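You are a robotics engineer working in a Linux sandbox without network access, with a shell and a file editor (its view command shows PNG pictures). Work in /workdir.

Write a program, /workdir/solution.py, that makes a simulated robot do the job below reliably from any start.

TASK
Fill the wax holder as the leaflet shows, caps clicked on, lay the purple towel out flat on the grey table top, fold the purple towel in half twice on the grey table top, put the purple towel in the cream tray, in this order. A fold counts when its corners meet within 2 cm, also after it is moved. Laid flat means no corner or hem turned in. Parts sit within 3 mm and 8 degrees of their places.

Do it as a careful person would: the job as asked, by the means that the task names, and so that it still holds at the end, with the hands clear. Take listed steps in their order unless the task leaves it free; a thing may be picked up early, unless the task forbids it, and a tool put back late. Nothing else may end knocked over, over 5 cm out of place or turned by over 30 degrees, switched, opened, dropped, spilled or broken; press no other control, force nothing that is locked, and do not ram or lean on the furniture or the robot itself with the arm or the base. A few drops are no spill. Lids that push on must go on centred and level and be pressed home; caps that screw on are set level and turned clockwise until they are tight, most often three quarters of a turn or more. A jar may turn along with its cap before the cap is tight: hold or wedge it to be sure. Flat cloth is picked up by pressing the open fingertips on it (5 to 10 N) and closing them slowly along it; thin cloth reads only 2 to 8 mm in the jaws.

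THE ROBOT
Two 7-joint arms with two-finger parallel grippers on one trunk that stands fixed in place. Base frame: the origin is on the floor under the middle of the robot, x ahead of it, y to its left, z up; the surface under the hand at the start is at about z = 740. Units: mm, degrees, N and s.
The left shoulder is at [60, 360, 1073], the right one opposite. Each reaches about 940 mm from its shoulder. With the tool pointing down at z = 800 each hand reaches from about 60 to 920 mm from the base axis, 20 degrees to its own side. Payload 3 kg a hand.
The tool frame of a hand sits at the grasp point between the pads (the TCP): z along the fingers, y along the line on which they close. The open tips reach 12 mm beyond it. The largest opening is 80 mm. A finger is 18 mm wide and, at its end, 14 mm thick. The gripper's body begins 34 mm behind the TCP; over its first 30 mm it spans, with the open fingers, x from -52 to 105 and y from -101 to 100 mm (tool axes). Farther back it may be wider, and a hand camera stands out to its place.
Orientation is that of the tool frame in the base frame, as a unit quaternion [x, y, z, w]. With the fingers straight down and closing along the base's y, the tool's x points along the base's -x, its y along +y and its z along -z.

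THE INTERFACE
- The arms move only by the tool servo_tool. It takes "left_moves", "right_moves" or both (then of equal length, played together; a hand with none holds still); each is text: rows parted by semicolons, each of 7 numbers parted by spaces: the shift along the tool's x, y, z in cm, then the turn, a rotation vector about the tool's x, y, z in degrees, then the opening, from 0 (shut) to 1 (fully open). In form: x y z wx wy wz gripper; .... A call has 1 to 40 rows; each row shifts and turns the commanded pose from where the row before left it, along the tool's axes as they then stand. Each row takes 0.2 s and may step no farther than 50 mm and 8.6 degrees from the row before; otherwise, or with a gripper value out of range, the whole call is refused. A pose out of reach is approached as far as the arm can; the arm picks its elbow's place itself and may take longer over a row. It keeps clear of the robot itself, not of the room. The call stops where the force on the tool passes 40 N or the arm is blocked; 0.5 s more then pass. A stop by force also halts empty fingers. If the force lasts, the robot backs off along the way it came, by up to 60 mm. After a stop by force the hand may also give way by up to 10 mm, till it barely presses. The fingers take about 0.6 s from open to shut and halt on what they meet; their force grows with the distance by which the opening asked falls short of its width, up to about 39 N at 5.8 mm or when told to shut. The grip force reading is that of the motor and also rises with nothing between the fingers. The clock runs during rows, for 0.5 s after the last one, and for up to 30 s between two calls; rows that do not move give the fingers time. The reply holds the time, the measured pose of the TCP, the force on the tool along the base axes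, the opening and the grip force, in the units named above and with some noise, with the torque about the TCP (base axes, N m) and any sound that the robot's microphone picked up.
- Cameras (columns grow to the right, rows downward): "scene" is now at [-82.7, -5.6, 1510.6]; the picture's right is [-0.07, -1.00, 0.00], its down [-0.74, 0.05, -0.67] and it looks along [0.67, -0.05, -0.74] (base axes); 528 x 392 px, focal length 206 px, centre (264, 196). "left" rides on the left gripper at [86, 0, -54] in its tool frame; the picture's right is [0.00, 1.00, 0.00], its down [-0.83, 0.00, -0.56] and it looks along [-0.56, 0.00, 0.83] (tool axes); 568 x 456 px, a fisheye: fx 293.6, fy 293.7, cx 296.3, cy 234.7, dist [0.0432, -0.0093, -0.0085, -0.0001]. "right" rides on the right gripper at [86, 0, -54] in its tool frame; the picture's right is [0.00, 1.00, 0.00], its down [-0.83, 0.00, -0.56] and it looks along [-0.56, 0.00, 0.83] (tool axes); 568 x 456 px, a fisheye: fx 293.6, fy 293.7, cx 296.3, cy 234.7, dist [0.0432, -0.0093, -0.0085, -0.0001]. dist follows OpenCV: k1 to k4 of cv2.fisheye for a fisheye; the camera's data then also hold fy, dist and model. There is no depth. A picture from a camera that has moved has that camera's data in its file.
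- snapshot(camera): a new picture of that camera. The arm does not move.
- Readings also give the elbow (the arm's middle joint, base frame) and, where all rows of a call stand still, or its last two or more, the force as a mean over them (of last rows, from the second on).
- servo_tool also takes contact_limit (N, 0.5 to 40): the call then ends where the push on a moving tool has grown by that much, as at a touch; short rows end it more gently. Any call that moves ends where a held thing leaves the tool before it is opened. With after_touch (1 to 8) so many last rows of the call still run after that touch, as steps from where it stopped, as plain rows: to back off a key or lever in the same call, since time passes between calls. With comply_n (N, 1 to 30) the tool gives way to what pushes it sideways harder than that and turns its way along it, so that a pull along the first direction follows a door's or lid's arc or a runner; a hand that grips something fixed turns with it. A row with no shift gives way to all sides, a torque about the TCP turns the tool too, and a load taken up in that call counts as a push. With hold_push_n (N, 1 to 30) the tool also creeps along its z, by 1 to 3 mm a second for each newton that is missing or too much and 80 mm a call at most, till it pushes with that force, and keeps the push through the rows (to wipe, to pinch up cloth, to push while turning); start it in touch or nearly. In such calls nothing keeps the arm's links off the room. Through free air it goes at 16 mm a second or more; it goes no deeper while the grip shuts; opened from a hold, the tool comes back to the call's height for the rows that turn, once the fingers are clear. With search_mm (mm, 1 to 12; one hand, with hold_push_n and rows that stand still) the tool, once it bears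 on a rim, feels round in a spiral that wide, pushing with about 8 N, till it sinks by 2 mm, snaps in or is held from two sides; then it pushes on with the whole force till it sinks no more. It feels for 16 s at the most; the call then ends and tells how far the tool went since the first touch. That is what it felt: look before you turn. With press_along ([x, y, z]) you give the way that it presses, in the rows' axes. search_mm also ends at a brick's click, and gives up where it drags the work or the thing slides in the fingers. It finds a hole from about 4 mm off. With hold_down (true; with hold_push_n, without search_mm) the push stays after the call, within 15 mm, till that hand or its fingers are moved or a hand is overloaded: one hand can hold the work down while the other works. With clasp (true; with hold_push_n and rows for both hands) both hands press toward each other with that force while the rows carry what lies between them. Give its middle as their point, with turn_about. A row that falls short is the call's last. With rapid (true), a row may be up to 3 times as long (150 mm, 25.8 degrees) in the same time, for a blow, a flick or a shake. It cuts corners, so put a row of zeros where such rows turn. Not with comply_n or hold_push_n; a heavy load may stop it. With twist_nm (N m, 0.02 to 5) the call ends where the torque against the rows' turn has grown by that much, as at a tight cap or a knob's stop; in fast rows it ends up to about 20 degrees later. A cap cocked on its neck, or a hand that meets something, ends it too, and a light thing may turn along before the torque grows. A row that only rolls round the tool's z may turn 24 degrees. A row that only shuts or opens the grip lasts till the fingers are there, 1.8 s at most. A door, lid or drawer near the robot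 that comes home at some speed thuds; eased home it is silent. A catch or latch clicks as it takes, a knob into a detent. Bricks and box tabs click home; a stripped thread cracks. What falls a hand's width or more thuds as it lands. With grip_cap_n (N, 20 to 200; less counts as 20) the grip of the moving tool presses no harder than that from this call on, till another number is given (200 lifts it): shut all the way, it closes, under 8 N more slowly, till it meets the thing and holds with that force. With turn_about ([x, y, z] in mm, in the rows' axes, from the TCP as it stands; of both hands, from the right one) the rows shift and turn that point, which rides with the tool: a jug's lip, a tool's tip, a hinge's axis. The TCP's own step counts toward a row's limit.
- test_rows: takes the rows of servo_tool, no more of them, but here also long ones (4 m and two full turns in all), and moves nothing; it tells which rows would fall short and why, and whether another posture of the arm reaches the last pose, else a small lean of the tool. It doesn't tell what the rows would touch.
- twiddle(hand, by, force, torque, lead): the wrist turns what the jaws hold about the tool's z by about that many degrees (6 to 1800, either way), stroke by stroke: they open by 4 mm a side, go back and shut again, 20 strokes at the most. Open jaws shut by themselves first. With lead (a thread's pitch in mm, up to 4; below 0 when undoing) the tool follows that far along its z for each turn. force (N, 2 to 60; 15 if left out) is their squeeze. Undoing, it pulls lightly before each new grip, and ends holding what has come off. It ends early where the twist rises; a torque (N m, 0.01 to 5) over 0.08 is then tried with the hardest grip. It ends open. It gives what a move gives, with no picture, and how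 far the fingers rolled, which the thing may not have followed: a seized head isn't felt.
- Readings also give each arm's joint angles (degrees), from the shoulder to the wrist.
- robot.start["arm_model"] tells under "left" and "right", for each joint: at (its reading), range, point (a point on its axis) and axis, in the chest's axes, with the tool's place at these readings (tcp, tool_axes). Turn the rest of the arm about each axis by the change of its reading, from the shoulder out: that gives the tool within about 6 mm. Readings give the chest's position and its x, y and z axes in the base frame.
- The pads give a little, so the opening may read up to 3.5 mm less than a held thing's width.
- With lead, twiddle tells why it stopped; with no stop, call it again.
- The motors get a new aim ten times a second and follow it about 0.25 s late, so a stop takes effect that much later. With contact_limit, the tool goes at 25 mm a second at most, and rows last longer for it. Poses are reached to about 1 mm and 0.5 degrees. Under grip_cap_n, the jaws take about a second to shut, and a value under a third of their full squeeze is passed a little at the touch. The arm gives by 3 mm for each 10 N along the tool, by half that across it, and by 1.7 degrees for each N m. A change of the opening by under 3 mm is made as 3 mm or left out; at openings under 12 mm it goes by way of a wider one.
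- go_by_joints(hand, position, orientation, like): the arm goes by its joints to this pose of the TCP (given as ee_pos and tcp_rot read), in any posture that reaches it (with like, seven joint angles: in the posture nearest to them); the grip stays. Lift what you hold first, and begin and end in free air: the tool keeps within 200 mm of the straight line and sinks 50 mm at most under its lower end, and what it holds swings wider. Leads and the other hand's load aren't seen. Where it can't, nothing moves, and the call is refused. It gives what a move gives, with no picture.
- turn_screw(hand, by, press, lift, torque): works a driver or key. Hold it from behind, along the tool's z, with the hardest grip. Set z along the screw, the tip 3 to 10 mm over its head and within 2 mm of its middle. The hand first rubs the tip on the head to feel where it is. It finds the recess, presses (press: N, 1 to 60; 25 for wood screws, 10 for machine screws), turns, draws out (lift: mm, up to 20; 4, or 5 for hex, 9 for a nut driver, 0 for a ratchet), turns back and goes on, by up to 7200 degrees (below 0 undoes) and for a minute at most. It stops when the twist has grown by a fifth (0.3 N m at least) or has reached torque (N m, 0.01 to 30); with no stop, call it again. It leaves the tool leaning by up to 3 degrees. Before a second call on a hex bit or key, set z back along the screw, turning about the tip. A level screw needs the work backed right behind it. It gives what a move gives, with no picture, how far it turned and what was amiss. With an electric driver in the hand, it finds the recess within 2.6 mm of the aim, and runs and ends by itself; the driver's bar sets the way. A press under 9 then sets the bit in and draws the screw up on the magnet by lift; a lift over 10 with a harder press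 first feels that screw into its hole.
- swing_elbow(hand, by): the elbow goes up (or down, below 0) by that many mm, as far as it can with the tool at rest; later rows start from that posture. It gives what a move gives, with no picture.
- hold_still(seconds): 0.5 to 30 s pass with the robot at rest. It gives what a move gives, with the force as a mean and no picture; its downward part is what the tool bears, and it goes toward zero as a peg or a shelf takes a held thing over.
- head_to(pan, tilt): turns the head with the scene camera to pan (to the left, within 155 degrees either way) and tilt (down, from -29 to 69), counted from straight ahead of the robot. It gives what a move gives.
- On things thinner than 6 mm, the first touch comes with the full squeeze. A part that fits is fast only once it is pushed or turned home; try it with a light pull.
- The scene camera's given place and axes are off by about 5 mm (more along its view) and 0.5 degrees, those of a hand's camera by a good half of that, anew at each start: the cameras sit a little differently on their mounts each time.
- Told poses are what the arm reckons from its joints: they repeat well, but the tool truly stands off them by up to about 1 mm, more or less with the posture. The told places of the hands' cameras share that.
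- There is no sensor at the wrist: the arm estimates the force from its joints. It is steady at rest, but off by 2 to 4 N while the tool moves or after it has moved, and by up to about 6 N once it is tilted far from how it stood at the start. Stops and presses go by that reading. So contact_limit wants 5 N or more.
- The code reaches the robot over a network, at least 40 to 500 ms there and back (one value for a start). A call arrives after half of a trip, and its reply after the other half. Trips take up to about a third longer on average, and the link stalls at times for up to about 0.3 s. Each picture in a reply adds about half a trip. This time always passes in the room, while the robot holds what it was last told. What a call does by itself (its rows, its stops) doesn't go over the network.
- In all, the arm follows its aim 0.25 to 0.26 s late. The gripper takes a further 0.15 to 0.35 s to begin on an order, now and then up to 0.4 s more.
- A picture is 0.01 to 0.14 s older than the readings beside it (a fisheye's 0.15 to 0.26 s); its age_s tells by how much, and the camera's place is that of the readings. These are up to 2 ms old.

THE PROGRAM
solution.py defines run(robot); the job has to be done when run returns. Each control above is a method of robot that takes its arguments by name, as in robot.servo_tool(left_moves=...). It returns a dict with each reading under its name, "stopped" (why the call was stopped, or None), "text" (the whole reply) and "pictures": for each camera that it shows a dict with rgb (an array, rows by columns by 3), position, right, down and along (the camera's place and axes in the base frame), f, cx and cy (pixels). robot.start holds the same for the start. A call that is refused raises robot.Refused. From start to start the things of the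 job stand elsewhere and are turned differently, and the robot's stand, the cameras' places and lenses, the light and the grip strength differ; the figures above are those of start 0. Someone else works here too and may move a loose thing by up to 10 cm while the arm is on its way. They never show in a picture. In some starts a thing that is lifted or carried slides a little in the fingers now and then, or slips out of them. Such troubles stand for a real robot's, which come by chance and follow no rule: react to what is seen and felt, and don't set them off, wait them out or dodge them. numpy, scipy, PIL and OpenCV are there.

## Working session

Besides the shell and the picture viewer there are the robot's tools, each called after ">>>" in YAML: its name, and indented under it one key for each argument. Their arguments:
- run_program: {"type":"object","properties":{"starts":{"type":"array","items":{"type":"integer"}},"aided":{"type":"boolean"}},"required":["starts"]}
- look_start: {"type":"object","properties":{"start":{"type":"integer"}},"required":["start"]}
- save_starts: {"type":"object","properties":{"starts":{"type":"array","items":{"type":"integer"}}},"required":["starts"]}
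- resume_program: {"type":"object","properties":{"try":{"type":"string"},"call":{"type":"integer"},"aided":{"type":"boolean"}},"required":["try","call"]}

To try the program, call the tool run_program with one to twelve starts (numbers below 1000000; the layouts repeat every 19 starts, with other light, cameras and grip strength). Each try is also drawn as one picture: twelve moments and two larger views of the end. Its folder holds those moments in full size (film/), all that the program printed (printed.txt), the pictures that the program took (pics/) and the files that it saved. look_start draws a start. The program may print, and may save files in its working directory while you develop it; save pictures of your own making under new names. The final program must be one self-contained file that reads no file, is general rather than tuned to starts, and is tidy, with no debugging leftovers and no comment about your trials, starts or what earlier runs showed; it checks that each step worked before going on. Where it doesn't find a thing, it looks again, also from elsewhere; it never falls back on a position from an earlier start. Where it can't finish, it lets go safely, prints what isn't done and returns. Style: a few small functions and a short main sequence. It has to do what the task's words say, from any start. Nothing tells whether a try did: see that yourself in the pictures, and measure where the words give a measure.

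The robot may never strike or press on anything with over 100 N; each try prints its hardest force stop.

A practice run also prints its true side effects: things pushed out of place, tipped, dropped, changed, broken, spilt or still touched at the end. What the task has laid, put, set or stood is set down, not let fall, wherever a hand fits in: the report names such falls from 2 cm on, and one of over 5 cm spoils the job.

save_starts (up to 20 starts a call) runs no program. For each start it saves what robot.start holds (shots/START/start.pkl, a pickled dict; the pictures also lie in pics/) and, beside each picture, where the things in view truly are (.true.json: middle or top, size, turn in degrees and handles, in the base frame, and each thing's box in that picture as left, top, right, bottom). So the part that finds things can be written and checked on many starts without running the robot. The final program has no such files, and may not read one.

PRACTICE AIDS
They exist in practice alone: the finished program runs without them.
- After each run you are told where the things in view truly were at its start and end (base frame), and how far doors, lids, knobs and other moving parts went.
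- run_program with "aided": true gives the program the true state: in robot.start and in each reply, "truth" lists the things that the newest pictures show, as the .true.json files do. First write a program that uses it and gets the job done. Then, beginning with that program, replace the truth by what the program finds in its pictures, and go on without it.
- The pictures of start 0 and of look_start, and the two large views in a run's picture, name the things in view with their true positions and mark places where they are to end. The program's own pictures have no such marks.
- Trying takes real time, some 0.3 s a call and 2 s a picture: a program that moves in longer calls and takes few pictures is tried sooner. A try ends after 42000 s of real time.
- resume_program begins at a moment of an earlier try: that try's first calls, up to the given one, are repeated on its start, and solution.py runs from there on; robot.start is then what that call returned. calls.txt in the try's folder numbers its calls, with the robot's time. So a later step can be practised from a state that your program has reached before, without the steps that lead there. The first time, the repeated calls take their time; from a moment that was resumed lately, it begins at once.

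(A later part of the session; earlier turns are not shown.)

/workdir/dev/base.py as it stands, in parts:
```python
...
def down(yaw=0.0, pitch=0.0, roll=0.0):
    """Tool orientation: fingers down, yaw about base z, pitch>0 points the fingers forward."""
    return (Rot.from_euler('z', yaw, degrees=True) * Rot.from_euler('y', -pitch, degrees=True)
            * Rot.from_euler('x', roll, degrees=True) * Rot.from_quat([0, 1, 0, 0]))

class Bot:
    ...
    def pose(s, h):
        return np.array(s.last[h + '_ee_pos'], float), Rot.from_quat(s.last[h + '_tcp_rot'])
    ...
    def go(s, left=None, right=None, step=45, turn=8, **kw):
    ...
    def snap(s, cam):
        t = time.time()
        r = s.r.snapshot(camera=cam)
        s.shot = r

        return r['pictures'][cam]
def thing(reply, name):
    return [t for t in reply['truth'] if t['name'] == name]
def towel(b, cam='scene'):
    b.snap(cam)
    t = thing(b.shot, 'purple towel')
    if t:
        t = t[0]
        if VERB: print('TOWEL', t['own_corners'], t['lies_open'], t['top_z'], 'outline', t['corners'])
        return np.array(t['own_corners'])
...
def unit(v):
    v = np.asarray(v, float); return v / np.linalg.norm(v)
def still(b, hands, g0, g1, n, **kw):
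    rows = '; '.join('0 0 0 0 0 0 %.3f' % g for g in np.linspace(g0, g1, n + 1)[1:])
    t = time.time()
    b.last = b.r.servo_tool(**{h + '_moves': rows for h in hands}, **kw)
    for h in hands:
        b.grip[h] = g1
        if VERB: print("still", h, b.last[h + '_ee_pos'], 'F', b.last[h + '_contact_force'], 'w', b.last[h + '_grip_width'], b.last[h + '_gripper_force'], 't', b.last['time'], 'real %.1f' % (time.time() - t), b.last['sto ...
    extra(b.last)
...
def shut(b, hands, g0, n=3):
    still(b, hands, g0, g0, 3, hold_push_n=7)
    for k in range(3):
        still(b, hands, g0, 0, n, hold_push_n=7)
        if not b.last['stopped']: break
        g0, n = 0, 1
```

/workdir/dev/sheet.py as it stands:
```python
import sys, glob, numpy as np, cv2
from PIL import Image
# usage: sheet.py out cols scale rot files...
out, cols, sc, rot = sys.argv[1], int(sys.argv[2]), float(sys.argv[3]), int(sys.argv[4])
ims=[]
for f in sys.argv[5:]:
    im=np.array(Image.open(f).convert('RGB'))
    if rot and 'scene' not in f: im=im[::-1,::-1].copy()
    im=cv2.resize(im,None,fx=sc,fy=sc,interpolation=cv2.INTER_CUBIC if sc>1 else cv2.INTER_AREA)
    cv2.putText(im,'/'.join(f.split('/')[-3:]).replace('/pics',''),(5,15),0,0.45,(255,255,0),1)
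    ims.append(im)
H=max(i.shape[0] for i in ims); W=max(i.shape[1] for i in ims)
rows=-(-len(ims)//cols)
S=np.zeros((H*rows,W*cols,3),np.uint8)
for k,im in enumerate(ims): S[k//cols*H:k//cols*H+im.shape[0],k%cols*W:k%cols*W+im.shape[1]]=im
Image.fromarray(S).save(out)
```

```bash
cd /workdir; d=$(ls -d runs/* | tail -1); cat $d/printed.txt | grep -v ^snap | head -9; python3 dev/sheet.py dev/a.png 4 0.85 1 $(ls $d/pics/*.png | tail -n 12); tail -1 $d/calls.txt
```

```text
TOWEL [[812.0, -199.0, 743.0], [798.0, 97.0, 743.0], [392.0, 84.0, 743.0], [400.0, -208.0, 745.0]] 1.0 747.0 outline [[812.0, -199.0, 743.0], [798.0, 97.0, 743.0], [392.0, 84.0, 743.0], [400.0, -208.0, 745.0]]
go left n 18 aim [407.  48. 758.] at [406.6, 46.2, 759.3] F [-1.1, -0.3, 0.4] w 48.0 0.1 t 55.4 real 2.3 None []
go right n 18 aim [ 413. -172.  758.] at [413.4, -172.3, 758.6] F [-0.7, -1.4, -0.3] w 48.0 0.1 t 55.4 real 2.3 None []
still left [406.8, 46.3, 756.2] F [-0.2, -0.4, 5.1] w 47.7 0.1 t 56.6 real 1.8 None
still right [413.7, -172.2, 755.2] F [-1.9, -2.3, 7.4] w 47.7 0.0 t 56.6 real 1.8 None
still left [407.2, 46.3, 755.9] F [-1.7, 0.6, 6.8] w 4.3 38.9 t 59.4 real 6.7 None
still right [414.8, -171.7, 755.4] F [0.7, -1.6, 6.7] w 4.3 38.3 t 59.4 real 6.7 None
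TOWEL [[796.0, -195.0, 743.0], [783.0, 99.0, 743.0], [391.0, 77.0, 745.0], [400.0, -199.0, 743.0]] 0.95 761.0 outline [[796.0, -195.0, 743.0], [783.0, 99.0, 743.0], [391.0, 77.0, 745.0], [400.0, -199.0, 743.0]]
go left n 11 aim [287.  48. 775.] at [286.4, 48.0, 773.1] F [0.3, 0.6, -0.1] w 4.3 39.1 t 62.4 real 6.0 None []
58 76.2 s snapshot
```

View /workdir/dev/a.png

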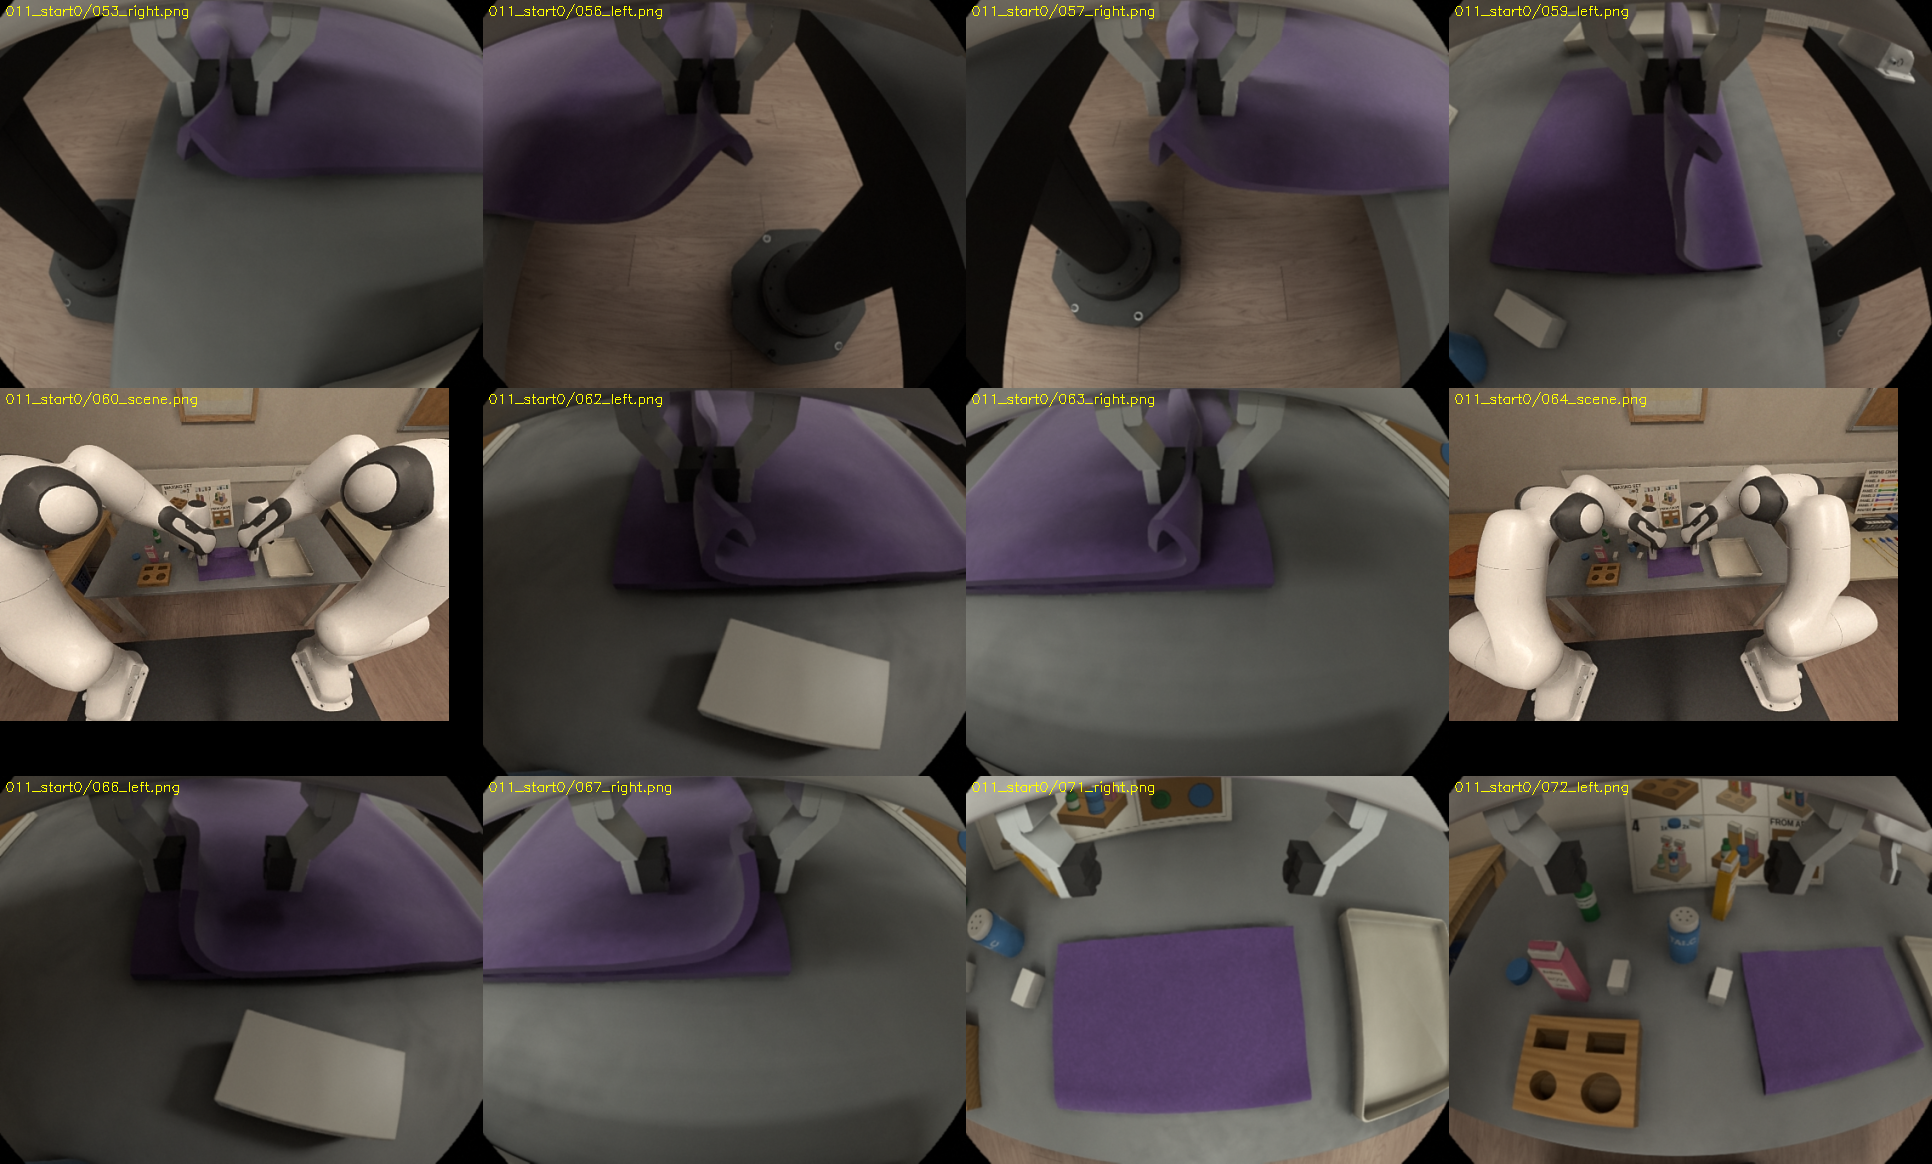

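```bash
cd /workdir; cat > dev/e7.py <<'E'
def run(robot):
    b = Bot(robot)
    c = towel(b, 'right')
    o = np.array(thing(b.shot, 'purple towel')[0]['corners'])
    FR, FL, NL, NR = o
    v = unit(((FL + NL) - (FR + NR)) * [1, 1, 0])
    yaw = np.degrees(np.arctan2(v[1], v[0])) - 90
    R = down(yaw)
    p = (FR + NR) / 2 + 12 * v; q = (FL + NL) / 2 - 36 * v
    b.go(left=[([450, 280, 950], down(-50, 10))], right=[([p[0], p[1], 850], R, .7), ([p[0], p[1], 785], R), ([p[0], p[1], 764], R, None, 3)])
    shut(b, ['right'], .7, 1)
    towel(b, 'right')
    pts = []
    for a in np.linspace(0, 1, 9)[1:]:
        m = p + (q - p) * a; m[2] = 765 + 20 * a + 100 * np.sin(np.pi * a); pts.append((m, R))
    b.go(right=pts[:2], step=15); towel(b, 'right'); b.snap('left')
    b.go(right=pts[2:5], step=15); towel(b, 'right'); b.snap('left')
    b.go(right=pts[5:], step=15); towel(b, 'right'); b.snap('left')
    still(b, ['right'], 0, 0.5, 1)
    towel(b, 'right')
    m = pts[-1][0] + 10 * v; m[2] = 850
    b.go(right=[(m, R)], step=15)
    b.go(right=[([600, -20, 900], down(0, -20), 1)])
    towel(b, 'right'); b.snap('left')
E
cat dev/base.py dev/e7.py > solution.py
```

```text
(no output)
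```

>>> resume_program:
  try: "runs/011_start0"
  call: 58
  aided: true

```text
start 0: the program ran to its end; ended at 98 s after 20 calls; force stops 0; side effects: none; picture: runs/012_start0/film.png
truly, at the start (base frame, mm): wooden holder middle [481.0, 319.0, 757.0], turned -90.0 degrees; yellow wax cartridge middle [759.0, 122.0, 800.0], turned 152.0 degrees; pink wax cartridge middle [592.0, 348.0, 800.0], turned -95.0 degrees; green oil bottle middle [751.0, 357.0, 788.0], turned -103.0 degrees; blue talc shaker middle [667.0, 192.0, 780.0], turned 85.0 degrees; cartridge cap middle [614.0, 282.0, 753.0], turned -4.0 degrees; cartridge cap middle [600.0, 142.0, 753.0], turned -19.0 degrees; talc cap middle [625.0, 460.0, 748.0], turned -159.0 degrees; purple towel middle [575.0, -109.0, 766.0], its own corners [[517.0, -181.0, 743.0], [609.0, -105.0, 742.0], [653.0, 21.0, 756.0], [438.0, -98.0, 744.0]], 27% lying open; grey table top top [760.0, -50.0, 740.0], turned -90.0 degrees; cream tray inside top [565.0, -385.0, 744.0], turned -90.0 degrees; cream tray middle [565.0, -385.0, 754.0], turned -90.0 degrees; waxing leaflet middle [933.0, 91.0, 873.0], turned -82.0 degrees
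truly, at the end (base frame, mm): wooden holder middle [481.0, 319.0, 757.0], turned -90.0 degrees; yellow wax cartridge middle [759.0, 122.0, 800.0], turned 152.0 degrees; pink wax cartridge middle [592.0, 348.0, 800.0], turned -95.0 degrees; green oil bottle middle [751.0, 357.0, 788.0], turned -103.0 degrees; blue talc shaker middle [667.0, 192.0, 780.0], turned 85.0 degrees; cartridge cap middle [614.0, 282.0, 753.0], turned -4.0 degrees; cartridge cap middle [600.0, 142.0, 753.0], turned -19.0 degrees; talc cap middle [625.0, 460.0, 748.0], turned -159.0 degrees; purple towel middle [576.0, -15.0, 752.0], its own corners [[698.0, -153.0, 748.0], [660.0, 80.0, 743.0], [659.0, 82.0, 752.0], [600.0, -5.0, 767.0]], 35% lying open; grey table top top [760.0, -50.0, 740.0], turned -90.0 degrees; cream tray inside top [565.0, -385.0, 744.0], turned -90.0 degrees; waxing leaflet middle [933.0, 91.0, 873.0], turned -82.0 degrees; cream tray middle [565.0, -385.0, 754.0], turned -90.0 degrees
 101.0, 743.0], [659.0, 103.0, 752.0], [677.0, -192.0, 757.0]] 0.51 758.0 outline [[677.0, -192.0, 757.0], [659.0, 103.0, 752.0], [454.0, 95.0, 745.0], [472.0, -200.0, 758.0]]
go left n 9 aim [450. 280. 950.] at [449.7, 280.0, 950.0] F [-0.6, -1.2, 0.4] w 79.7 0.1 t 78.7 real 1.6 None []
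go right n 9 aim [ 573.8 -184.   764. ] at [573.6, -183.1, 764.7] F [-0.4, -0.8, 0.7] w 56.1 0.0 t 78.7 real 1.6 None []
still right [574.1, -182.9, 758.8] F [-1.3, -1.7, 3.0] w 55.8 0.1 t 79.8 real 2.0 None
still right [574.4, -182.4, 758.1] F [0.1, 0.8, 6.8] w 5.6 7.3 t 85.4 real 10.7 None
TOWEL [[672.0, -214.0, 743.0], [660.0, 80.0, 743.0], [659.0, 82.0, 752.0], [669.0, -213.0, 761.0]] 0.5 764.0 outline [[672.0, -214.0, 743.0], [659.0, 82.0, 752.0], [458.0, 73.0, 745.0], [483.0, -222.0, 760.0]]
go right n 8 aim [ 570.  -122.2  840.7] at [569.7, -123.4, 836.1] F [0.9, -0.9, -1.3] w 5.6 7.5 t 87.7 real 6.5 None []
TOWEL [[672.0, -214.0, 743.0], [660.0, 80.0, 743.0], [660.0, 82.0, 752.0], [618.0, -188.0, 798.0]] 0.48 842.0 outline [[672.0, -214.0, 743.0], [660.0, 82.0, 752.0], [458.0, 73.0, 745.0], [525.0, -217.0, 758.0]]
go right n 9 aim [564.3 -29.6 869.9] at [565.4, -29.2, 870.0] F [0.1, -1.1, 0.3] w 5.6 7.8 t 90.3 real 5.9 None []
TOWEL [[672.0, -214.0, 743.0], [660.0, 80.0, 743.0], [660.0, 82.0, 752.0], [594.0, -96.0, 827.0]] 0.41 875.0 outline [[672.0, -214.0, 743.0], [660.0, 82.0, 752.0], [458.0, 73.0, 745.0], [476.0, -81.0, 768.0]]
go right n 10 aim [558.7  63.1 785. ] at [557.6, 62.7, 785.4] F [0.4, -0.1, 0.1] w 5.6 7.3 t 93.1 real 5.4 None []
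TOWEL [[698.0, -153.0, 747.0], [660.0, 80.0, 743.0], [660.0, 82.0, 752.0], [603.0, -10.0, 769.0]] 0.35 791.0 outline [[698.0, -153.0, 747.0], [660.0, 82.0, 752.0], [458.0, 73.0, 745.0], [466.0, -55.0, 750.0]]
still right [557.6, 62.7, 785.6] F [0.4, 0.2, 0.2] w 39.4 0.0 t 94.6 real 1.9 None
TOWEL [[698.0, -153.0, 748.0], [660.0, 80.0, 743.0], [660.0, 82.0, 751.0], [609.0, -8.0, 768.0]] 0.35 794.0 outline [[698.0, -153.0, 748.0], [660.0, 82.0, 751.0], [458.0, 73.0, 745.0], [466.0, -56.0, 749.0]]
go right n 5 aim [558.1  73.  850. ] at [558.0, 73.5, 850.1] F [0.2, -0.5, -0.2] w 39.4 0.2 t 96.3 real 2.8 None []
go right n 3 aim [600. -20. 900.] at [599.8, -19.4, 900.0] F [-1.3, -0.7, 0.4] w 79.4 0.1 t 97.4 real 0.8 None []
TOWEL [[698.0, -153.0, 748.0], [660.0, 80.0, 743.0], [659.0, 82.0, 752.0], [600.0, -5.0, 767.0]] 0.35 796.0 outline [[698.0, -153.0, 748.0], [659.0, 82.0, 752.0], [458.0, 73.0, 745.0], [466.0, -56.0, 749.0]]
```

```bash
cd /workdir; d=$(ls -d runs/* | tail -1); cat $d/printed.txt | grep -v ^snap | head -7; python3 dev/sheet.py dev/a.png 4 0.85 1 $(ls $d/pics/*.png | tail -n 10); tail -1 $d/calls.txt
```

```text
TOWEL [[670.0, -195.0, 743.0], [660.0, 101.0, 743.0], [659.0, 103.0, 752.0], [677.0, -192.0, 757.0]] 0.51 758.0 outline [[677.0, -192.0, 757.0], [659.0, 103.0, 752.0], [454.0, 95.0, 745.0], [472.0, -200.0, 758.0]]
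go left n 9 aim [450. 280. 950.] at [449.7, 280.0, 950.0] F [-0.6, -1.2, 0.4] w 79.7 0.1 t 78.7 real 1.6 None []
go right n 9 aim [ 573.8 -184.   764. ] at [573.6, -183.1, 764.7] F [-0.4, -0.8, 0.7] w 56.1 0.0 t 78.7 real 1.6 None []
still right [574.1, -182.9, 758.8] F [-1.3, -1.7, 3.0] w 55.8 0.1 t 79.8 real 2.0 None
still right [574.4, -182.4, 758.1] F [0.1, 0.8, 6.8] w 5.6 7.3 t 85.4 real 10.7 None
TOWEL [[672.0, -214.0, 743.0], [660.0, 80.0, 743.0], [659.0, 82.0, 752.0], [669.0, -213.0, 761.0]] 0.5 764.0 outline [[672.0, -214.0, 743.0], [659.0, 82.0, 752.0], [458.0, 73.0, 745.0], [483.0, -222.0, 760.0]]
go right n 8 aim [ 570.  -122.2  840.7] at [569.7, -123.4, 836.1] F [0.9, -0.9, -1.3] w 5.6 7.5 t 87.7 real 6.5 None []
78 97.6 s snapshot
```

View /workdir/dev/a.png

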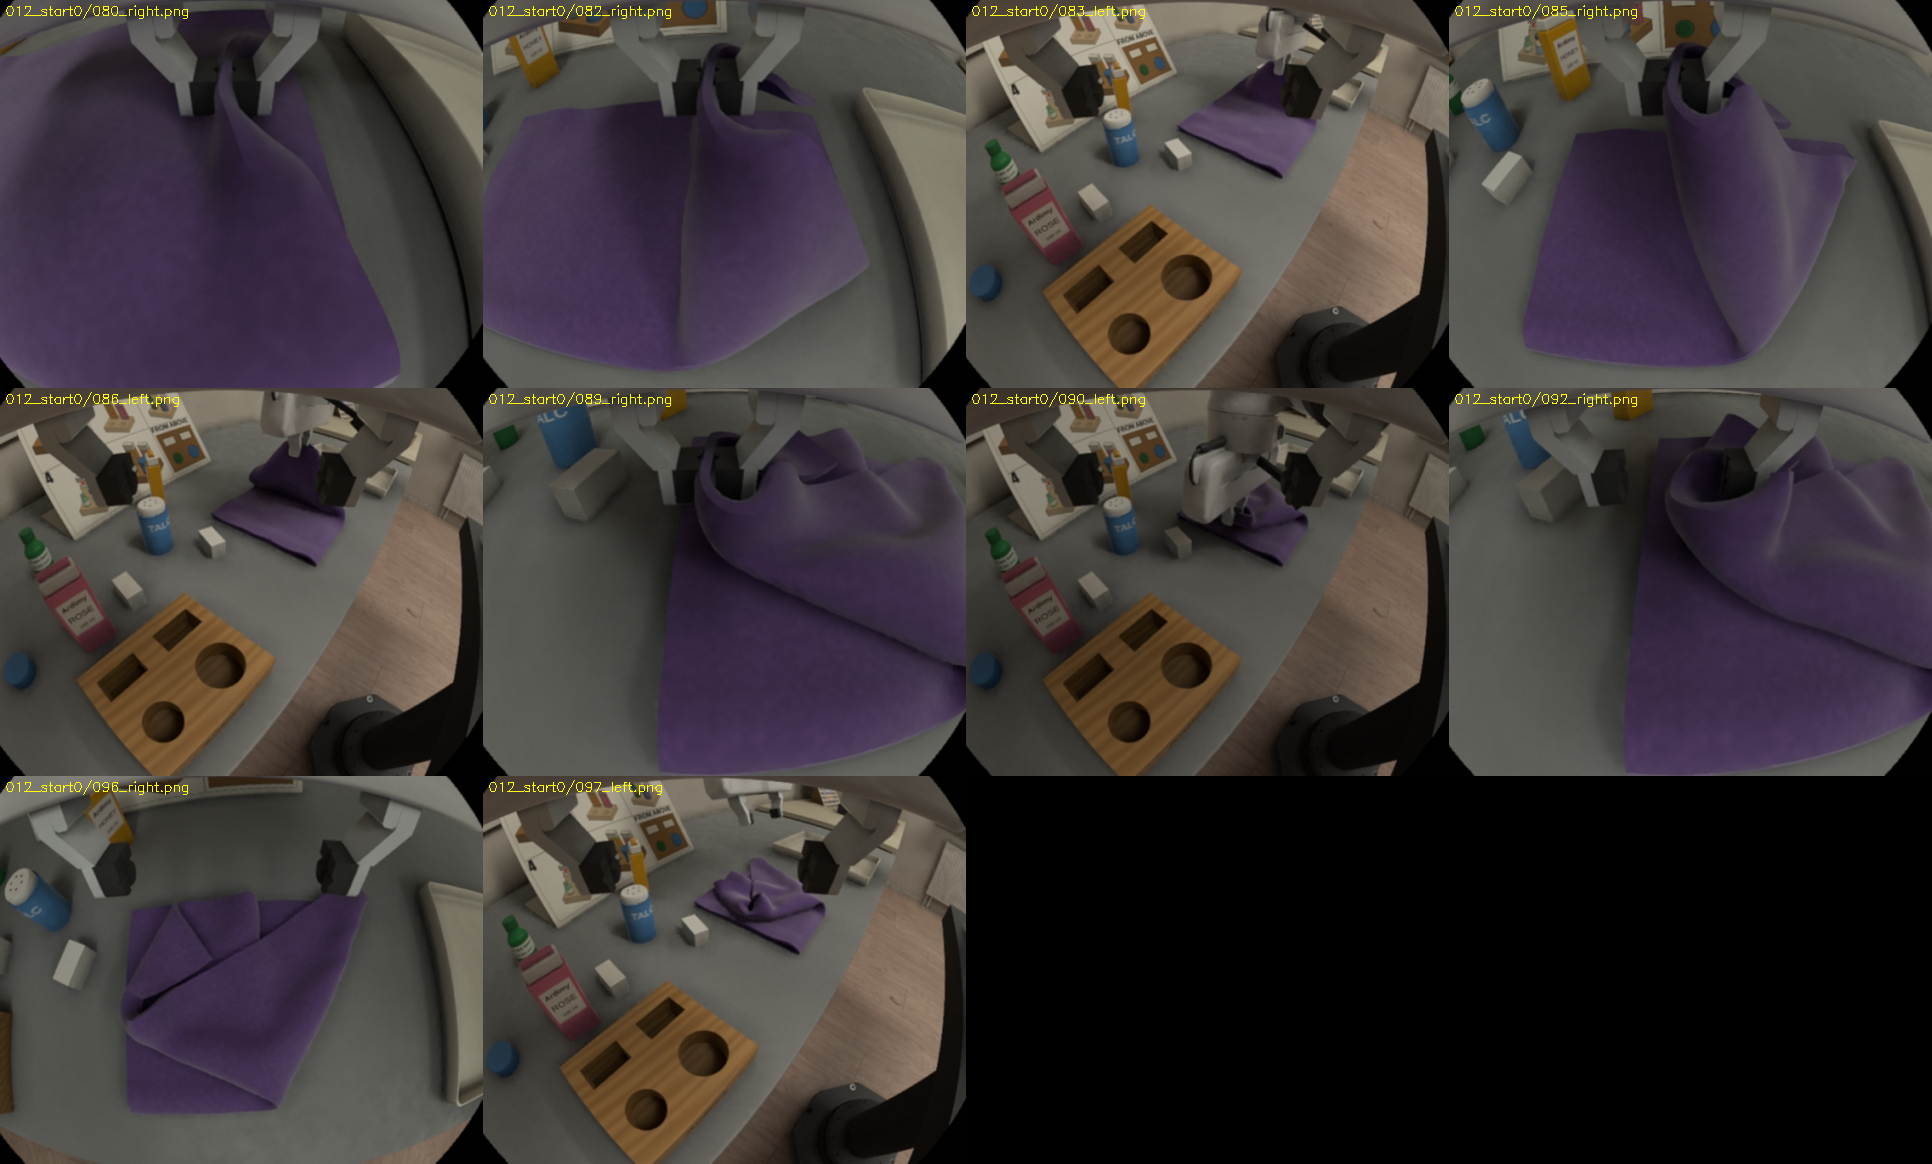

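```bash
cd /workdir; cat >> dev/base.py <<'E'
def turn(yaw=0, pitch=0):
    return down(0, pitch) * down().inv() * down(yaw)
def outline(b):
    return np.array(thing(b.shot, 'purple towel')[0]['corners'])
E
cat > dev/e8.py <<'E'
def run(robot):
    b = Bot(robot)
    c = towel(b, 'right')
    FR, FL, NL, NR = o = outline(b)
    m = o.mean(0)
    v = unit(((FL + NL) - (FR + NR)) * [1, 1, 0])
    yaw = np.degrees(np.arctan2(v[1], v[0])) - 90
    b.go(left=[([450, 280, 950], down(-50, 10))], right=[([m[0], m[1], 850], down(yaw), 1), ([m[0], m[1], 785], down(yaw)), ([m[0], m[1], 762], down(yaw), None, 3)])
    still(b, ['right'], 1, 1, 3, hold_push_n=4)
    z = b.pose('right')[0][2]
    b.go(right=[([m[0], m[1], z], down(90))], turn=6, hold_push_n=4)
    towel(b, 'left'); b.snap('right')
    z = b.pose('right')[0][2]
    b.go(right=[([508, m[1], z], down(90))], step=8, hold_push_n=4)
    towel(b, 'left'); b.snap('right')
    b.go(right=[([508, m[1], 850], down(90)), ([560, -50, 950], down(0, -20), 1)])
    towel(b, 'right'); b.snap('left')
E
cat dev/base.py dev/e8.py > solution.py
```

```text
(no output)
```

>>> resume_program:
  try: "runs/011_start0"
  call: 58
  aided: true

```text
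start 0: the program ran to its end; ended at 90 s after 12 calls; force stops 0; side effects: none; picture: runs/013_start0/film.png
truly, at the start (base frame, mm): wooden holder middle [481.0, 319.0, 757.0], turned -90.0 degrees; yellow wax cartridge middle [759.0, 122.0, 800.0], turned 152.0 degrees; pink wax cartridge middle [592.0, 348.0, 800.0], turned -95.0 degrees; green oil bottle middle [751.0, 357.0, 788.0], turned -103.0 degrees; blue talc shaker middle [667.0, 192.0, 780.0], turned 85.0 degrees; cartridge cap middle [614.0, 282.0, 753.0], turned -4.0 degrees; cartridge cap middle [600.0, 142.0, 753.0], turned -19.0 degrees; talc cap middle [625.0, 460.0, 748.0], turned -159.0 degrees; purple towel middle [575.0, -109.0, 766.0], its own corners [[517.0, -181.0, 743.0], [609.0, -105.0, 742.0], [653.0, 21.0, 756.0], [438.0, -98.0, 744.0]], 27% lying open; grey table top top [760.0, -50.0, 740.0], turned -90.0 degrees; cream tray inside top [565.0, -385.0, 744.0], turned -90.0 degrees; cream tray middle [565.0, -385.0, 754.0], turned -90.0 degrees; waxing leaflet middle [933.0, 91.0, 873.0], turned -82.0 degrees
truly, at the end (base frame, mm): wooden holder middle [481.0, 319.0, 757.0], turned -90.0 degrees; yellow wax cartridge middle [759.0, 122.0, 800.0], turned 152.0 degrees; pink wax cartridge middle [592.0, 348.0, 800.0], turned -95.0 degrees; green oil bottle middle [751.0, 357.0, 788.0], turned -103.0 degrees; blue talc shaker middle [667.0, 192.0, 780.0], turned 85.0 degrees; cartridge cap middle [614.0, 282.0, 753.0], turned -4.0 degrees; cartridge cap middle [600.0, 142.0, 753.0], turned -19.0 degrees; talc cap middle [625.0, 460.0, 748.0], turned -159.0 degrees; purple towel middle [514.0, -46.0, 746.0], its own corners [[673.0, 30.0, 743.0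], [389.0, 71.0, 743.0], [386.0, 70.0, 752.0], [669.0, 38.0, 758.0]], 50% lying open; grey table top top [760.0, -50.0, 740.0], turned -90.0 degrees; cream tray inside top [565.0, -385.0, 744.0], turned -90.0 degrees; cream tray middle [565.0, -385.0, 754.0], turned -90.0 degrees; waxing leaflet middle [933.0, 91.0, 873.0], turned -82.0 degrees
TOWEL [[670.0, -195.0, 743.0], [660.0, 101.0, 743.0], [659.0, 103.0, 752.0], [677.0, -192.0, 757.0]] 0.51 758.0 outline [[677.0, -192.0, 757.0], [659.0, 103.0, 752.0], [454.0, 95.0, 745.0], [472.0, -200.0, 758.0]]
go left n 8 aim [450. 280. 950.] at [449.3, 279.2, 950.3] F [-0.5, -1.3, 0.0] w 79.7 0.1 t 78.5 real 1.8 None []
go right n 8 aim [565.5 -48.5 762. ] at [566.1, -48.2, 762.7] F [-0.4, -0.4, 1.1] w 80.0 0.1 t 78.5 real 1.8 None []
still right [566.2, -48.4, 761.0] F [-0.5, -1.5, 1.9] w 80.0 0.0 t 79.7 real 2.4 None
go right n 15 aim [565.5 -48.5 761. ] at [566.0, -48.0, 759.6] F [0.8, -0.9, 4.7] w 80.0 0.0 t 83.2 real 10.8 None []
TOWEL [[734.0, 12.0, 743.0], [457.0, 80.0, 743.0], [454.0, 79.0, 752.0], [731.0, 22.0, 758.0]] 0.49 763.0 outline [[731.0, 22.0, 758.0], [454.0, 79.0, 752.0], [402.0, -119.0, 744.0], [679.0, -176.0, 758.0]]
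go right n 8 aim [508.  -48.5 759.6] at [509.5, -49.4, 759.4] F [2.4, -0.7, 4.2] w 80.0 0.1 t 85.7 real 6.1 None []
TOWEL [[672.0, 30.0, 743.0], [389.0, 71.0, 743.0], [386.0, 70.0, 752.0], [669.0, 38.0, 758.0]] 0.5 762.0 outline [[669.0, 38.0, 758.0], [386.0, 70.0, 752.0], [356.0, -133.0, 737.0], [648.0, -163.0, 756.0]]
go right n 15 aim [560. -50. 950.] at [559.0, -49.3, 947.7] F [-0.4, -1.0, -1.3] w 80.0 0.1 t 89.5 real 3.2 None []
TOWEL [[673.0, 30.0, 743.0], [389.0, 71.0, 743.0], [386.0, 70.0, 752.0], [669.0, 38.0, 758.0]] 0.5 761.0 outline [[669.0, 38.0, 758.0], [386.0, 70.0, 752.0], [356.0, -133.0, 738.0], [648.0, -164.0, 756.0]]
```

```bash
cd /workdir; d=$(ls -d runs/* | tail -1); python3 dev/sheet.py dev/a.png 3 0.85 1 $(ls $d/pics/*.png | tail -n 6); tail -1 $d/calls.txt
```

```text
70 89.7 s snapshot
```

View /workdir/dev/a.png

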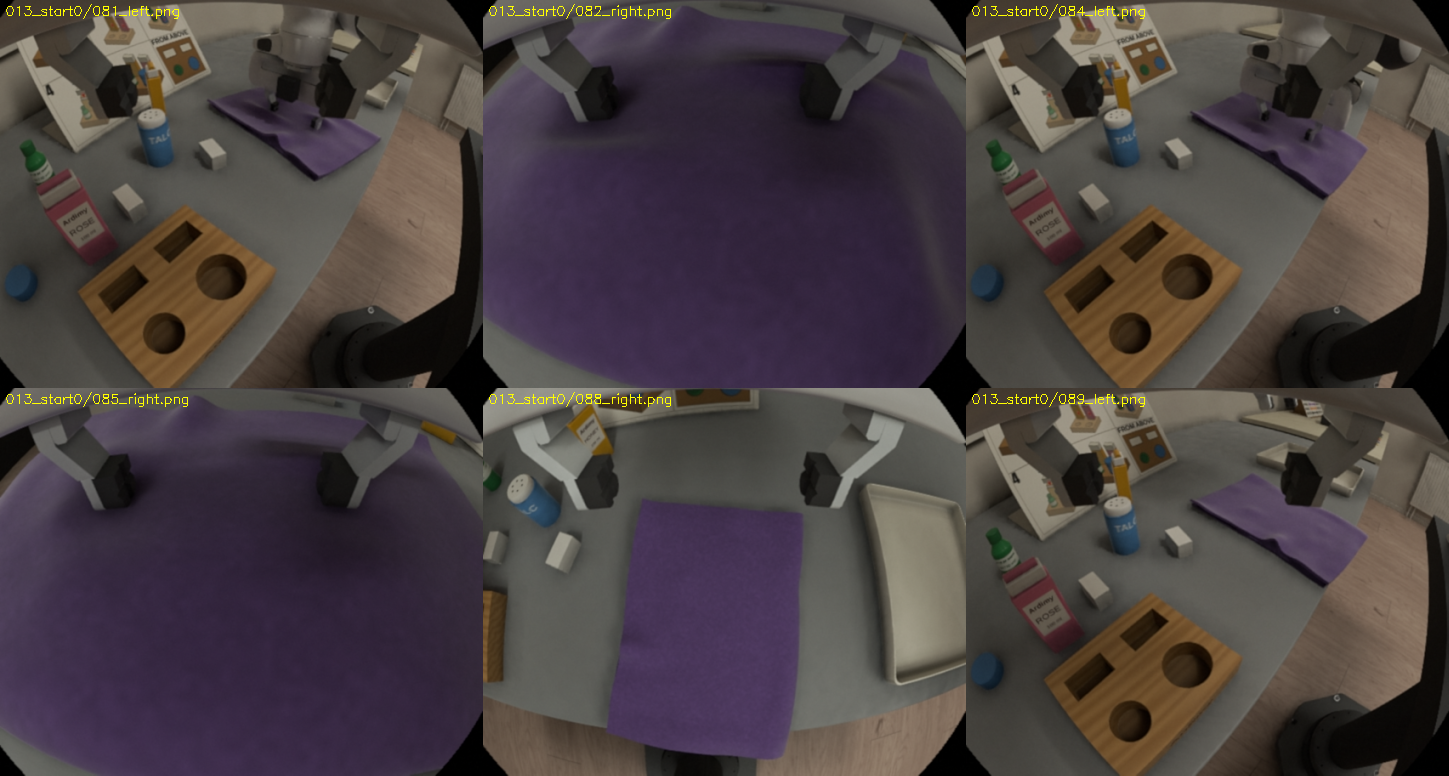

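```bash
cd /workdir; cat >> dev/base.py <<'E'
def side(h, pitch, lean):
    return turn(-90 if h == 'left' else 90, pitch) * Rot.from_euler('y', -lean, degrees=True)
def sort4(o):
    o = o[np.argsort(o[:, 0])]; n = o[:2][np.argsort(o[:2, 1])]; f = o[2:][np.argsort(o[2:, 1])]
    return np.array([f[0], f[1], n[1], n[0]])
def shove(b, y_mid, x_near, z=762):
    towel(b, 'right')
    FR, FL, NL, NR = o = sort4(outline(b)); m = o.mean(0)
    u = unit(((FL + FR) - (NL + NR)) * [1, 1, 0]); v = unit(((FL + NL) - (FR + NR)) * [1, 1, 0])
    ang = (np.degrees(np.arctan2(u[1], u[0])) + np.degrees(np.arctan2(v[1], v[0])) - 90) / 2
    half = ((FL + FR) - (NL + NR)) @ u / 4
    b.go(right=[([m[0], m[1], 850], down(ang), 1), ([m[0], m[1], z + 20], down(ang)), ([m[0], m[1], z], down(ang), None, 3)])
    still(b, ['right'], 1, 1, 3, hold_push_n=4)
    z = b.pose('right')[0][2]
    e = down(-np.sign(ang) * min(6, abs(ang)))
    b.go(right=[([x_near + half, y_mid, z], e, 1, 3)], step=8, turn=6, hold_push_n=4)
    b.go(right=[([x_near + half, y_mid, 850], e), ([560, -50, 950], down(0, -20), 1)])
E
cat > dev/e9.py <<'E'
def run(robot):
    b = Bot(robot)
    shove(b, -50, 360)
    towel(b, 'right')
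    FR, FL, NL, NR = o = sort4(outline(b))
    ay = 28; T = 45; L = 12
    def both(pts, **kw):
        b.go(left=[([p[0], p[2], p[4]], side('left', p[5], L), p[6]) for p in pts], right=[([p[1], p[3], p[4]], side('right', p[5], L), p[6]) for p in pts], **kw)
    yl, yr = NL[1] - ay, NR[1] + ay
    xl, xr = NL[0] + 12, NR[0] + 12
    both([(xl - 70, xr - 70, yl + 40, yr - 40, 900, 20, .7), (xl - 50, xr - 50, yl, yr, 770, T, .7)])
    towel(b, 'left')
    both([(xl, xr, yl, yr, 745, T, .7)], step=10)
    towel(b, 'left'); b.snap('right')
    still(b, ['left', 'right'], .7, 0, 1)
    c = towel(b, 'left'); b.snap('right')
    Xl, Xr = FL[0] - 18, FR[0] - 18
    pts = []
    for a in np.linspace(0, 1, 9)[1:]:
        s = (1 - np.cos(np.pi * a)) / 2 * .5 + a * .5
        pts.append((xl + (Xl - xl) * s, xr + (Xr - xr) * s, yl + a * (FL[1] - ay - yl), yr + a * (FR[1] + ay - yr), 750 + 30 * a + 95 * np.sin(np.pi * a), T - (T + 15) * min(1, 1.3 * a), 0))
    both(pts[:5], step=15); towel(b, 'left'); b.snap('scene')
    both(pts[5:], step=15); towel(b, 'left'); b.snap('right'); b.snap('scene')
    still(b, ['left', 'right'], 0, 0.4, 1)
    towel(b, 'left')
    p = pts[-1]
    both([(p[0] + 15, p[1] + 15, p[2], p[3], 840, -15, .4)], step=15)
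    b.go(left=[([470, 220, 950], down(-50, 10), 1)], right=[([590, -70, 900], down(0, -20), 1)])
    towel(b, 'right'); b.snap('left')
E
cat dev/base.py dev/e9.py > solution.py
```

```text
(no output)
```

>>> resume_program:
  try: "runs/013_start0"
  call: 70
  aided: true

```text
start 0: the program ran to its end; ended at 119 s after 27 calls; force stops 0; side effects: none; picture: runs/014_start0/film.png
truly, at the start (base frame, mm): wooden holder middle [481.0, 319.0, 757.0], turned -90.0 degrees; yellow wax cartridge middle [759.0, 122.0, 800.0], turned 152.0 degrees; pink wax cartridge middle [592.0, 348.0, 800.0], turned -95.0 degrees; green oil bottle middle [751.0, 357.0, 788.0], turned -103.0 degrees; blue talc shaker middle [667.0, 192.0, 780.0], turned 85.0 degrees; cartridge cap middle [614.0, 282.0, 753.0], turned -4.0 degrees; cartridge cap middle [600.0, 142.0, 753.0], turned -19.0 degrees; talc cap middle [625.0, 460.0, 748.0], turned -159.0 degrees; purple towel middle [575.0, -109.0, 766.0], its own corners [[517.0, -181.0, 743.0], [609.0, -105.0, 742.0], [653.0, 21.0, 756.0], [438.0, -98.0, 744.0]], 27% lying open; grey table top top [760.0, -50.0, 740.0], turned -90.0 degrees; cream tray inside top [565.0, -385.0, 744.0], turned -90.0 degrees; cream tray middle [565.0, -385.0, 754.0], turned -90.0 degrees; waxing leaflet middle [933.0, 91.0, 873.0], turned -82.0 degrees
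truly, at the end (base frame, mm): wooden holder middle [481.0, 319.0, 757.0], turned -90.0 degrees; yellow wax cartridge middle [759.0, 122.0, 800.0], turned 152.0 degrees; pink wax cartridge middle [592.0, 348.0, 800.0], turned -95.0 degrees; green oil bottle middle [751.0, 357.0, 788.0], turned -103.0 degrees; blue talc shaker middle [667.0, 192.0, 780.0], turned 85.0 degrees; cartridge cap middle [614.0, 282.0, 753.0], turned -4.0 degrees; cartridge cap middle [600.0, 142.0, 753.0], turned -19.0 degrees; talc cap middle [625.0, 460.0, 748.0], turned -159.0 degrees; purple towel middle [506.0, -47.0, 746.0], its own corners [[651.0, 45.0, 743.0], [370.0, 56.0, 739.0], [366.0, 56.0, 748.0], [645.0, 53.0, 757.0]], 50% lying open; grey table top top [760.0, -50.0, 740.0], turned -90.0 degrees; cream tray inside top [565.0, -385.0, 744.0], turned -90.0 degrees; cream tray middle [565.0, -385.0, 754.0], turned -90.0 degrees; waxing leaflet middle [933.0, 91.0, 873.0], turned -82.0 degrees
0, 743.0], [370.0, 56.0, 739.0], [366.0, 56.0, 748.0], [645.0, 53.0, 757.0]] 0.5 767.0 outline [[651.0, -153.0, 757.0], [645.0, 53.0, 757.0], [366.0, 56.0, 748.0], [359.0, -146.0, 741.0]]
still left [335.1, 28.3, 766.6] F [-1.3, 0.1, -0.4] w 0.0 29.2 t 105.4 real 0.8 None
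still right [318.9, -124.4, 789.3] F [0.7, -0.8, 0.6] w 0.0 30.3 t 105.4 real 0.8 None
TOWEL [[651.0, 45.0, 743.0], [370.0, 56.0, 739.0], [366.0, 56.0, 748.0], [645.0, 53.0, 757.0]] 0.5 767.0 outline [[651.0, -153.0, 757.0], [645.0, 53.0, 757.0], [366.0, 56.0, 748.0], [359.0, -146.0, 741.0]]
go left n 18 aim [541.9  26.1 856.5] at [541.7, 25.6, 856.8] F [-1.0, 0.1, 0.0] w 0.0 29.4 t 110.0 real 2.1 None []
go right n 18 aim [ 543.4 -122.4  856.5] at [542.9, -121.9, 856.8] F [0.0, 0.3, 0.6] w 0.0 30.1 t 110.0 real 2.1 None []
TOWEL [[651.0, 45.0, 743.0], [370.0, 56.0, 739.0], [366.0, 56.0, 748.0], [645.0, 53.0, 757.0]] 0.5 767.0 outline [[651.0, -153.0, 757.0], [645.0, 53.0, 757.0], [366.0, 56.0, 748.0], [359.0, -146.0, 741.0]]
go left n 9 aim [627.  25. 780.] at [627.9, 25.7, 779.5] F [-1.9, -0.9, 0.5] w 0.0 29.6 t 112.8 real 1.2 None []
go right n 9 aim [ 633. -125.  780.] at [634.1, -125.9, 780.2] F [-1.0, -0.9, -0.3] w 0.0 30.1 t 112.8 real 1.2 None []
TOWEL [[651.0, 45.0, 743.0], [370.0, 56.0, 739.0], [366.0, 56.0, 748.0], [645.0, 53.0, 757.0]] 0.5 767.0 outline [[651.0, -153.0, 757.0], [645.0, 53.0, 757.0], [366.0, 56.0, 748.0], [359.0, -146.0, 741.0]]
still left [627.8, 25.7, 779.7] F [-1.8, -0.9, 0.7] w 31.9 0.0 t 114.3 real 0.7 None
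still right [633.7, -125.7, 780.2] F [-1.1, -0.6, -0.1] w 31.9 0.0 t 114.3 real 0.7 None
TOWEL [[651.0, 45.0, 743.0], [370.0, 56.0, 739.0], [366.0, 56.0, 748.0], [645.0, 53.0, 757.0]] 0.5 767.0 outline [[651.0, -153.0, 757.0], [645.0, 53.0, 757.0], [366.0, 56.0, 748.0], [359.0, -146.0, 741.0]]
go left n 5 aim [642.  25. 840.] at [641.5, 25.3, 839.8] F [-1.0, -0.2, -0.5] w 31.9 0.1 t 116.0 real 0.9 None []
go right n 5 aim [ 648. -125.  840.] at [648.1, -124.7, 839.8] F [0.4, -1.3, -0.2] w 31.9 0.1 t 116.0 real 0.9 None []
go left n 12 aim [470. 220. 950.] at [470.6, 219.9, 949.7] F [-1.2, -0.8, -0.2] w 79.7 0.0 t 119.0 real 1.3 None []
go right n 12 aim [590. -70. 900.] at [589.9, -70.5, 900.0] F [-0.3, -1.1, -0.2] w 80.0 0.0 t 119.0 real 1.3 None []
TOWEL [[651.0, 45.0, 743.0], [370.0, 56.0, 739.0], [366.0, 56.0, 748.0], [645.0, 53.0, 757.0]] 0.5 767.0 outline [[651.0, -153.0, 757.0], [645.0, 53.0, 757.0], [366.0, 56.0, 748.0], [359.0, -146.0, 741.0]]
```

```bash
cd /workdir; d=$(ls -d runs/* | tail -1); cat $d/printed.txt | grep -v ^snap | head -22 | cut -c1-260; python3 dev/sheet.py dev/a.png 4 0.85 1 $(ls $d/pics/*.png | tail -n 12); tail -1 $d/calls.txt
```

```text
TOWEL [[673.0, 30.0, 743.0], [389.0, 71.0, 743.0], [386.0, 70.0, 752.0], [669.0, 38.0, 758.0]] 0.5 761.0 outline [[669.0, 38.0, 758.0], [386.0, 70.0, 752.0], [356.0, -133.0, 738.0], [648.0, -164.0, 756.0]]
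go right n 8 aim [514.8 -47.2 762. ] at [514.3, -46.9, 762.6] F [0.5, -0.7, 0.2] w 80.0 0.1 t 92.0 real 1.8 None []
still right [514.3, -46.7, 760.4] F [0.1, -0.7, 2.3] w 80.0 0.0 t 93.1 real 3.2 None
go right n 3 aim [504.6 -50.  760.4] at [505.3, -49.3, 759.7] F [0.5, -0.2, 3.5] w 80.0 0.0 t 94.3 real 3.2 None []
go right n 6 aim [560. -50. 950.] at [559.4, -51.0, 948.9] F [-0.6, -0.5, -0.5] w 80.0 0.0 t 96.2 real 2.4 None []
TOWEL [[651.0, 45.0, 743.0], [370.0, 56.0, 739.0], [366.0, 56.0, 748.0], [645.0, 53.0, 757.0]] 0.5 767.0 outline [[651.0, -153.0, 757.0], [645.0, 53.0, 757.0], [366.0, 56.0, 748.0], [359.0, -146.0, 741.0]]
go left n 17 aim [328.  28. 770.] at [326.5, 28.0, 770.7] F [-0.8, 0.6, 0.1] w 55.5 0.1 t 102.7 real 3.6 None []
go right n 17 aim [ 321. -118.  770.] at [318.1, -124.6, 790.3] F [1.1, -1.2, 1.1] w 56.1 0.1 t 102.7 real 3.6 None []
TOWEL [[651.0, 45.0, 743.0], [370.0, 56.0, 739.0], [366.0, 56.0, 748.0], [645.0, 53.0, 757.0]] 0.5 767.0 outline [[651.0, -153.0, 757.0], [645.0, 53.0, 757.0], [366.0, 56.0, 748.0], [359.0, -146.0, 741.0]]
go left n 7 aim [378.  28. 745.] at [335.4, 28.4, 766.5] F [-1.2, 0.1, -0.6] w 55.5 0.0 t 103.6 real 0.5 None []
go right n 7 aim [ 371. -118.  745.] at [318.9, -124.4, 789.3] F [0.9, -0.9, 0.6] w 56.1 0.0 t 103.6 real 0.5 None []
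TOWEL [[651.0, 45.0, 743.0], [370.0, 56.0, 739.0], [366.0, 56.0, 748.0], [645.0, 53.0, 757.0]] 0.5 767.0 outline [[651.0, -153.0, 757.0], [645.0, 53.0, 757.0], [366.0, 56.0, 748.0], [359.0, -146.0, 741.0]]
still left [335.1, 28.3, 766.6] F [-1.3, 0.1, -0.4] w 0.0 29.2 t 105.4 real 0.8 None
still right [318.9, -124.4, 789.3] F [0.7, -0.8, 0.6] w 0.0 30.3 t 105.4 real 0.8 None
TOWEL [[651.0, 45.0, 743.0], [370.0, 56.0, 739.0], [366.0, 56.0, 748.0], [645.0, 53.0, 757.0]] 0.5 767.0 outline [[651.0, -153.0, 757.0], [645.0, 53.0, 757.0], [366.0, 56.0, 748.0], [359.0, -146.0, 741.0]]
go left n 18 aim [541.9  26.1 856.5] at [541.7, 25.6, 856.8] F [-1.0, 0.1, 0.0] w 0.0 29.4 t 110.0 real 2.1 None []
go right n 18 aim [ 543.4 -122.4  856.5] at [542.9, -121.9, 856.8] F [0.0, 0.3, 0.6] w 0.0 30.1 t 110.0 real 2.1 None []
TOWEL [[651.0, 45.0, 743.0], [370.0, 56.0, 739.0], [366.0, 56.0, 748.0], [645.0, 53.0, 757.0]] 0.5 767.0 outline [[651.0, -153.0, 757.0], [645.0, 53.0, 757.0], [366.0, 56.0, 748.0], [359.0, -146.0, 741.0]]
go left n 9 aim [627.  25. 780.] at [627.9, 25.7, 779.5] F [-1.9, -0.9, 0.5] w 0.0 29.6 t 112.8 real 1.2 None []
go right n 9 aim [ 633. -125.  780.] at [634.1, -125.9, 780.2] F [-1.0, -0.9, -0.3] w 0.0 30.1 t 112.8 real 1.2 None []
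TOWEL [[651.0, 45.0, 743.0], [370.0, 56.0, 739.0], [366.0, 56.0, 748.0], [645.0, 53.0, 757.0]] 0.5 767.0 outline [[651.0, -153.0, 757.0], [645.0, 53.0, 757.0], [366.0, 56.0, 748.0], [359.0, -146.0, 741.0]]
still left [627.8, 25.7, 779.7] F [-1.8, -0.9, 0.7] w 31.9 0.0 t 114.3 real 0.7 None
97 119.2 s snapshot
```

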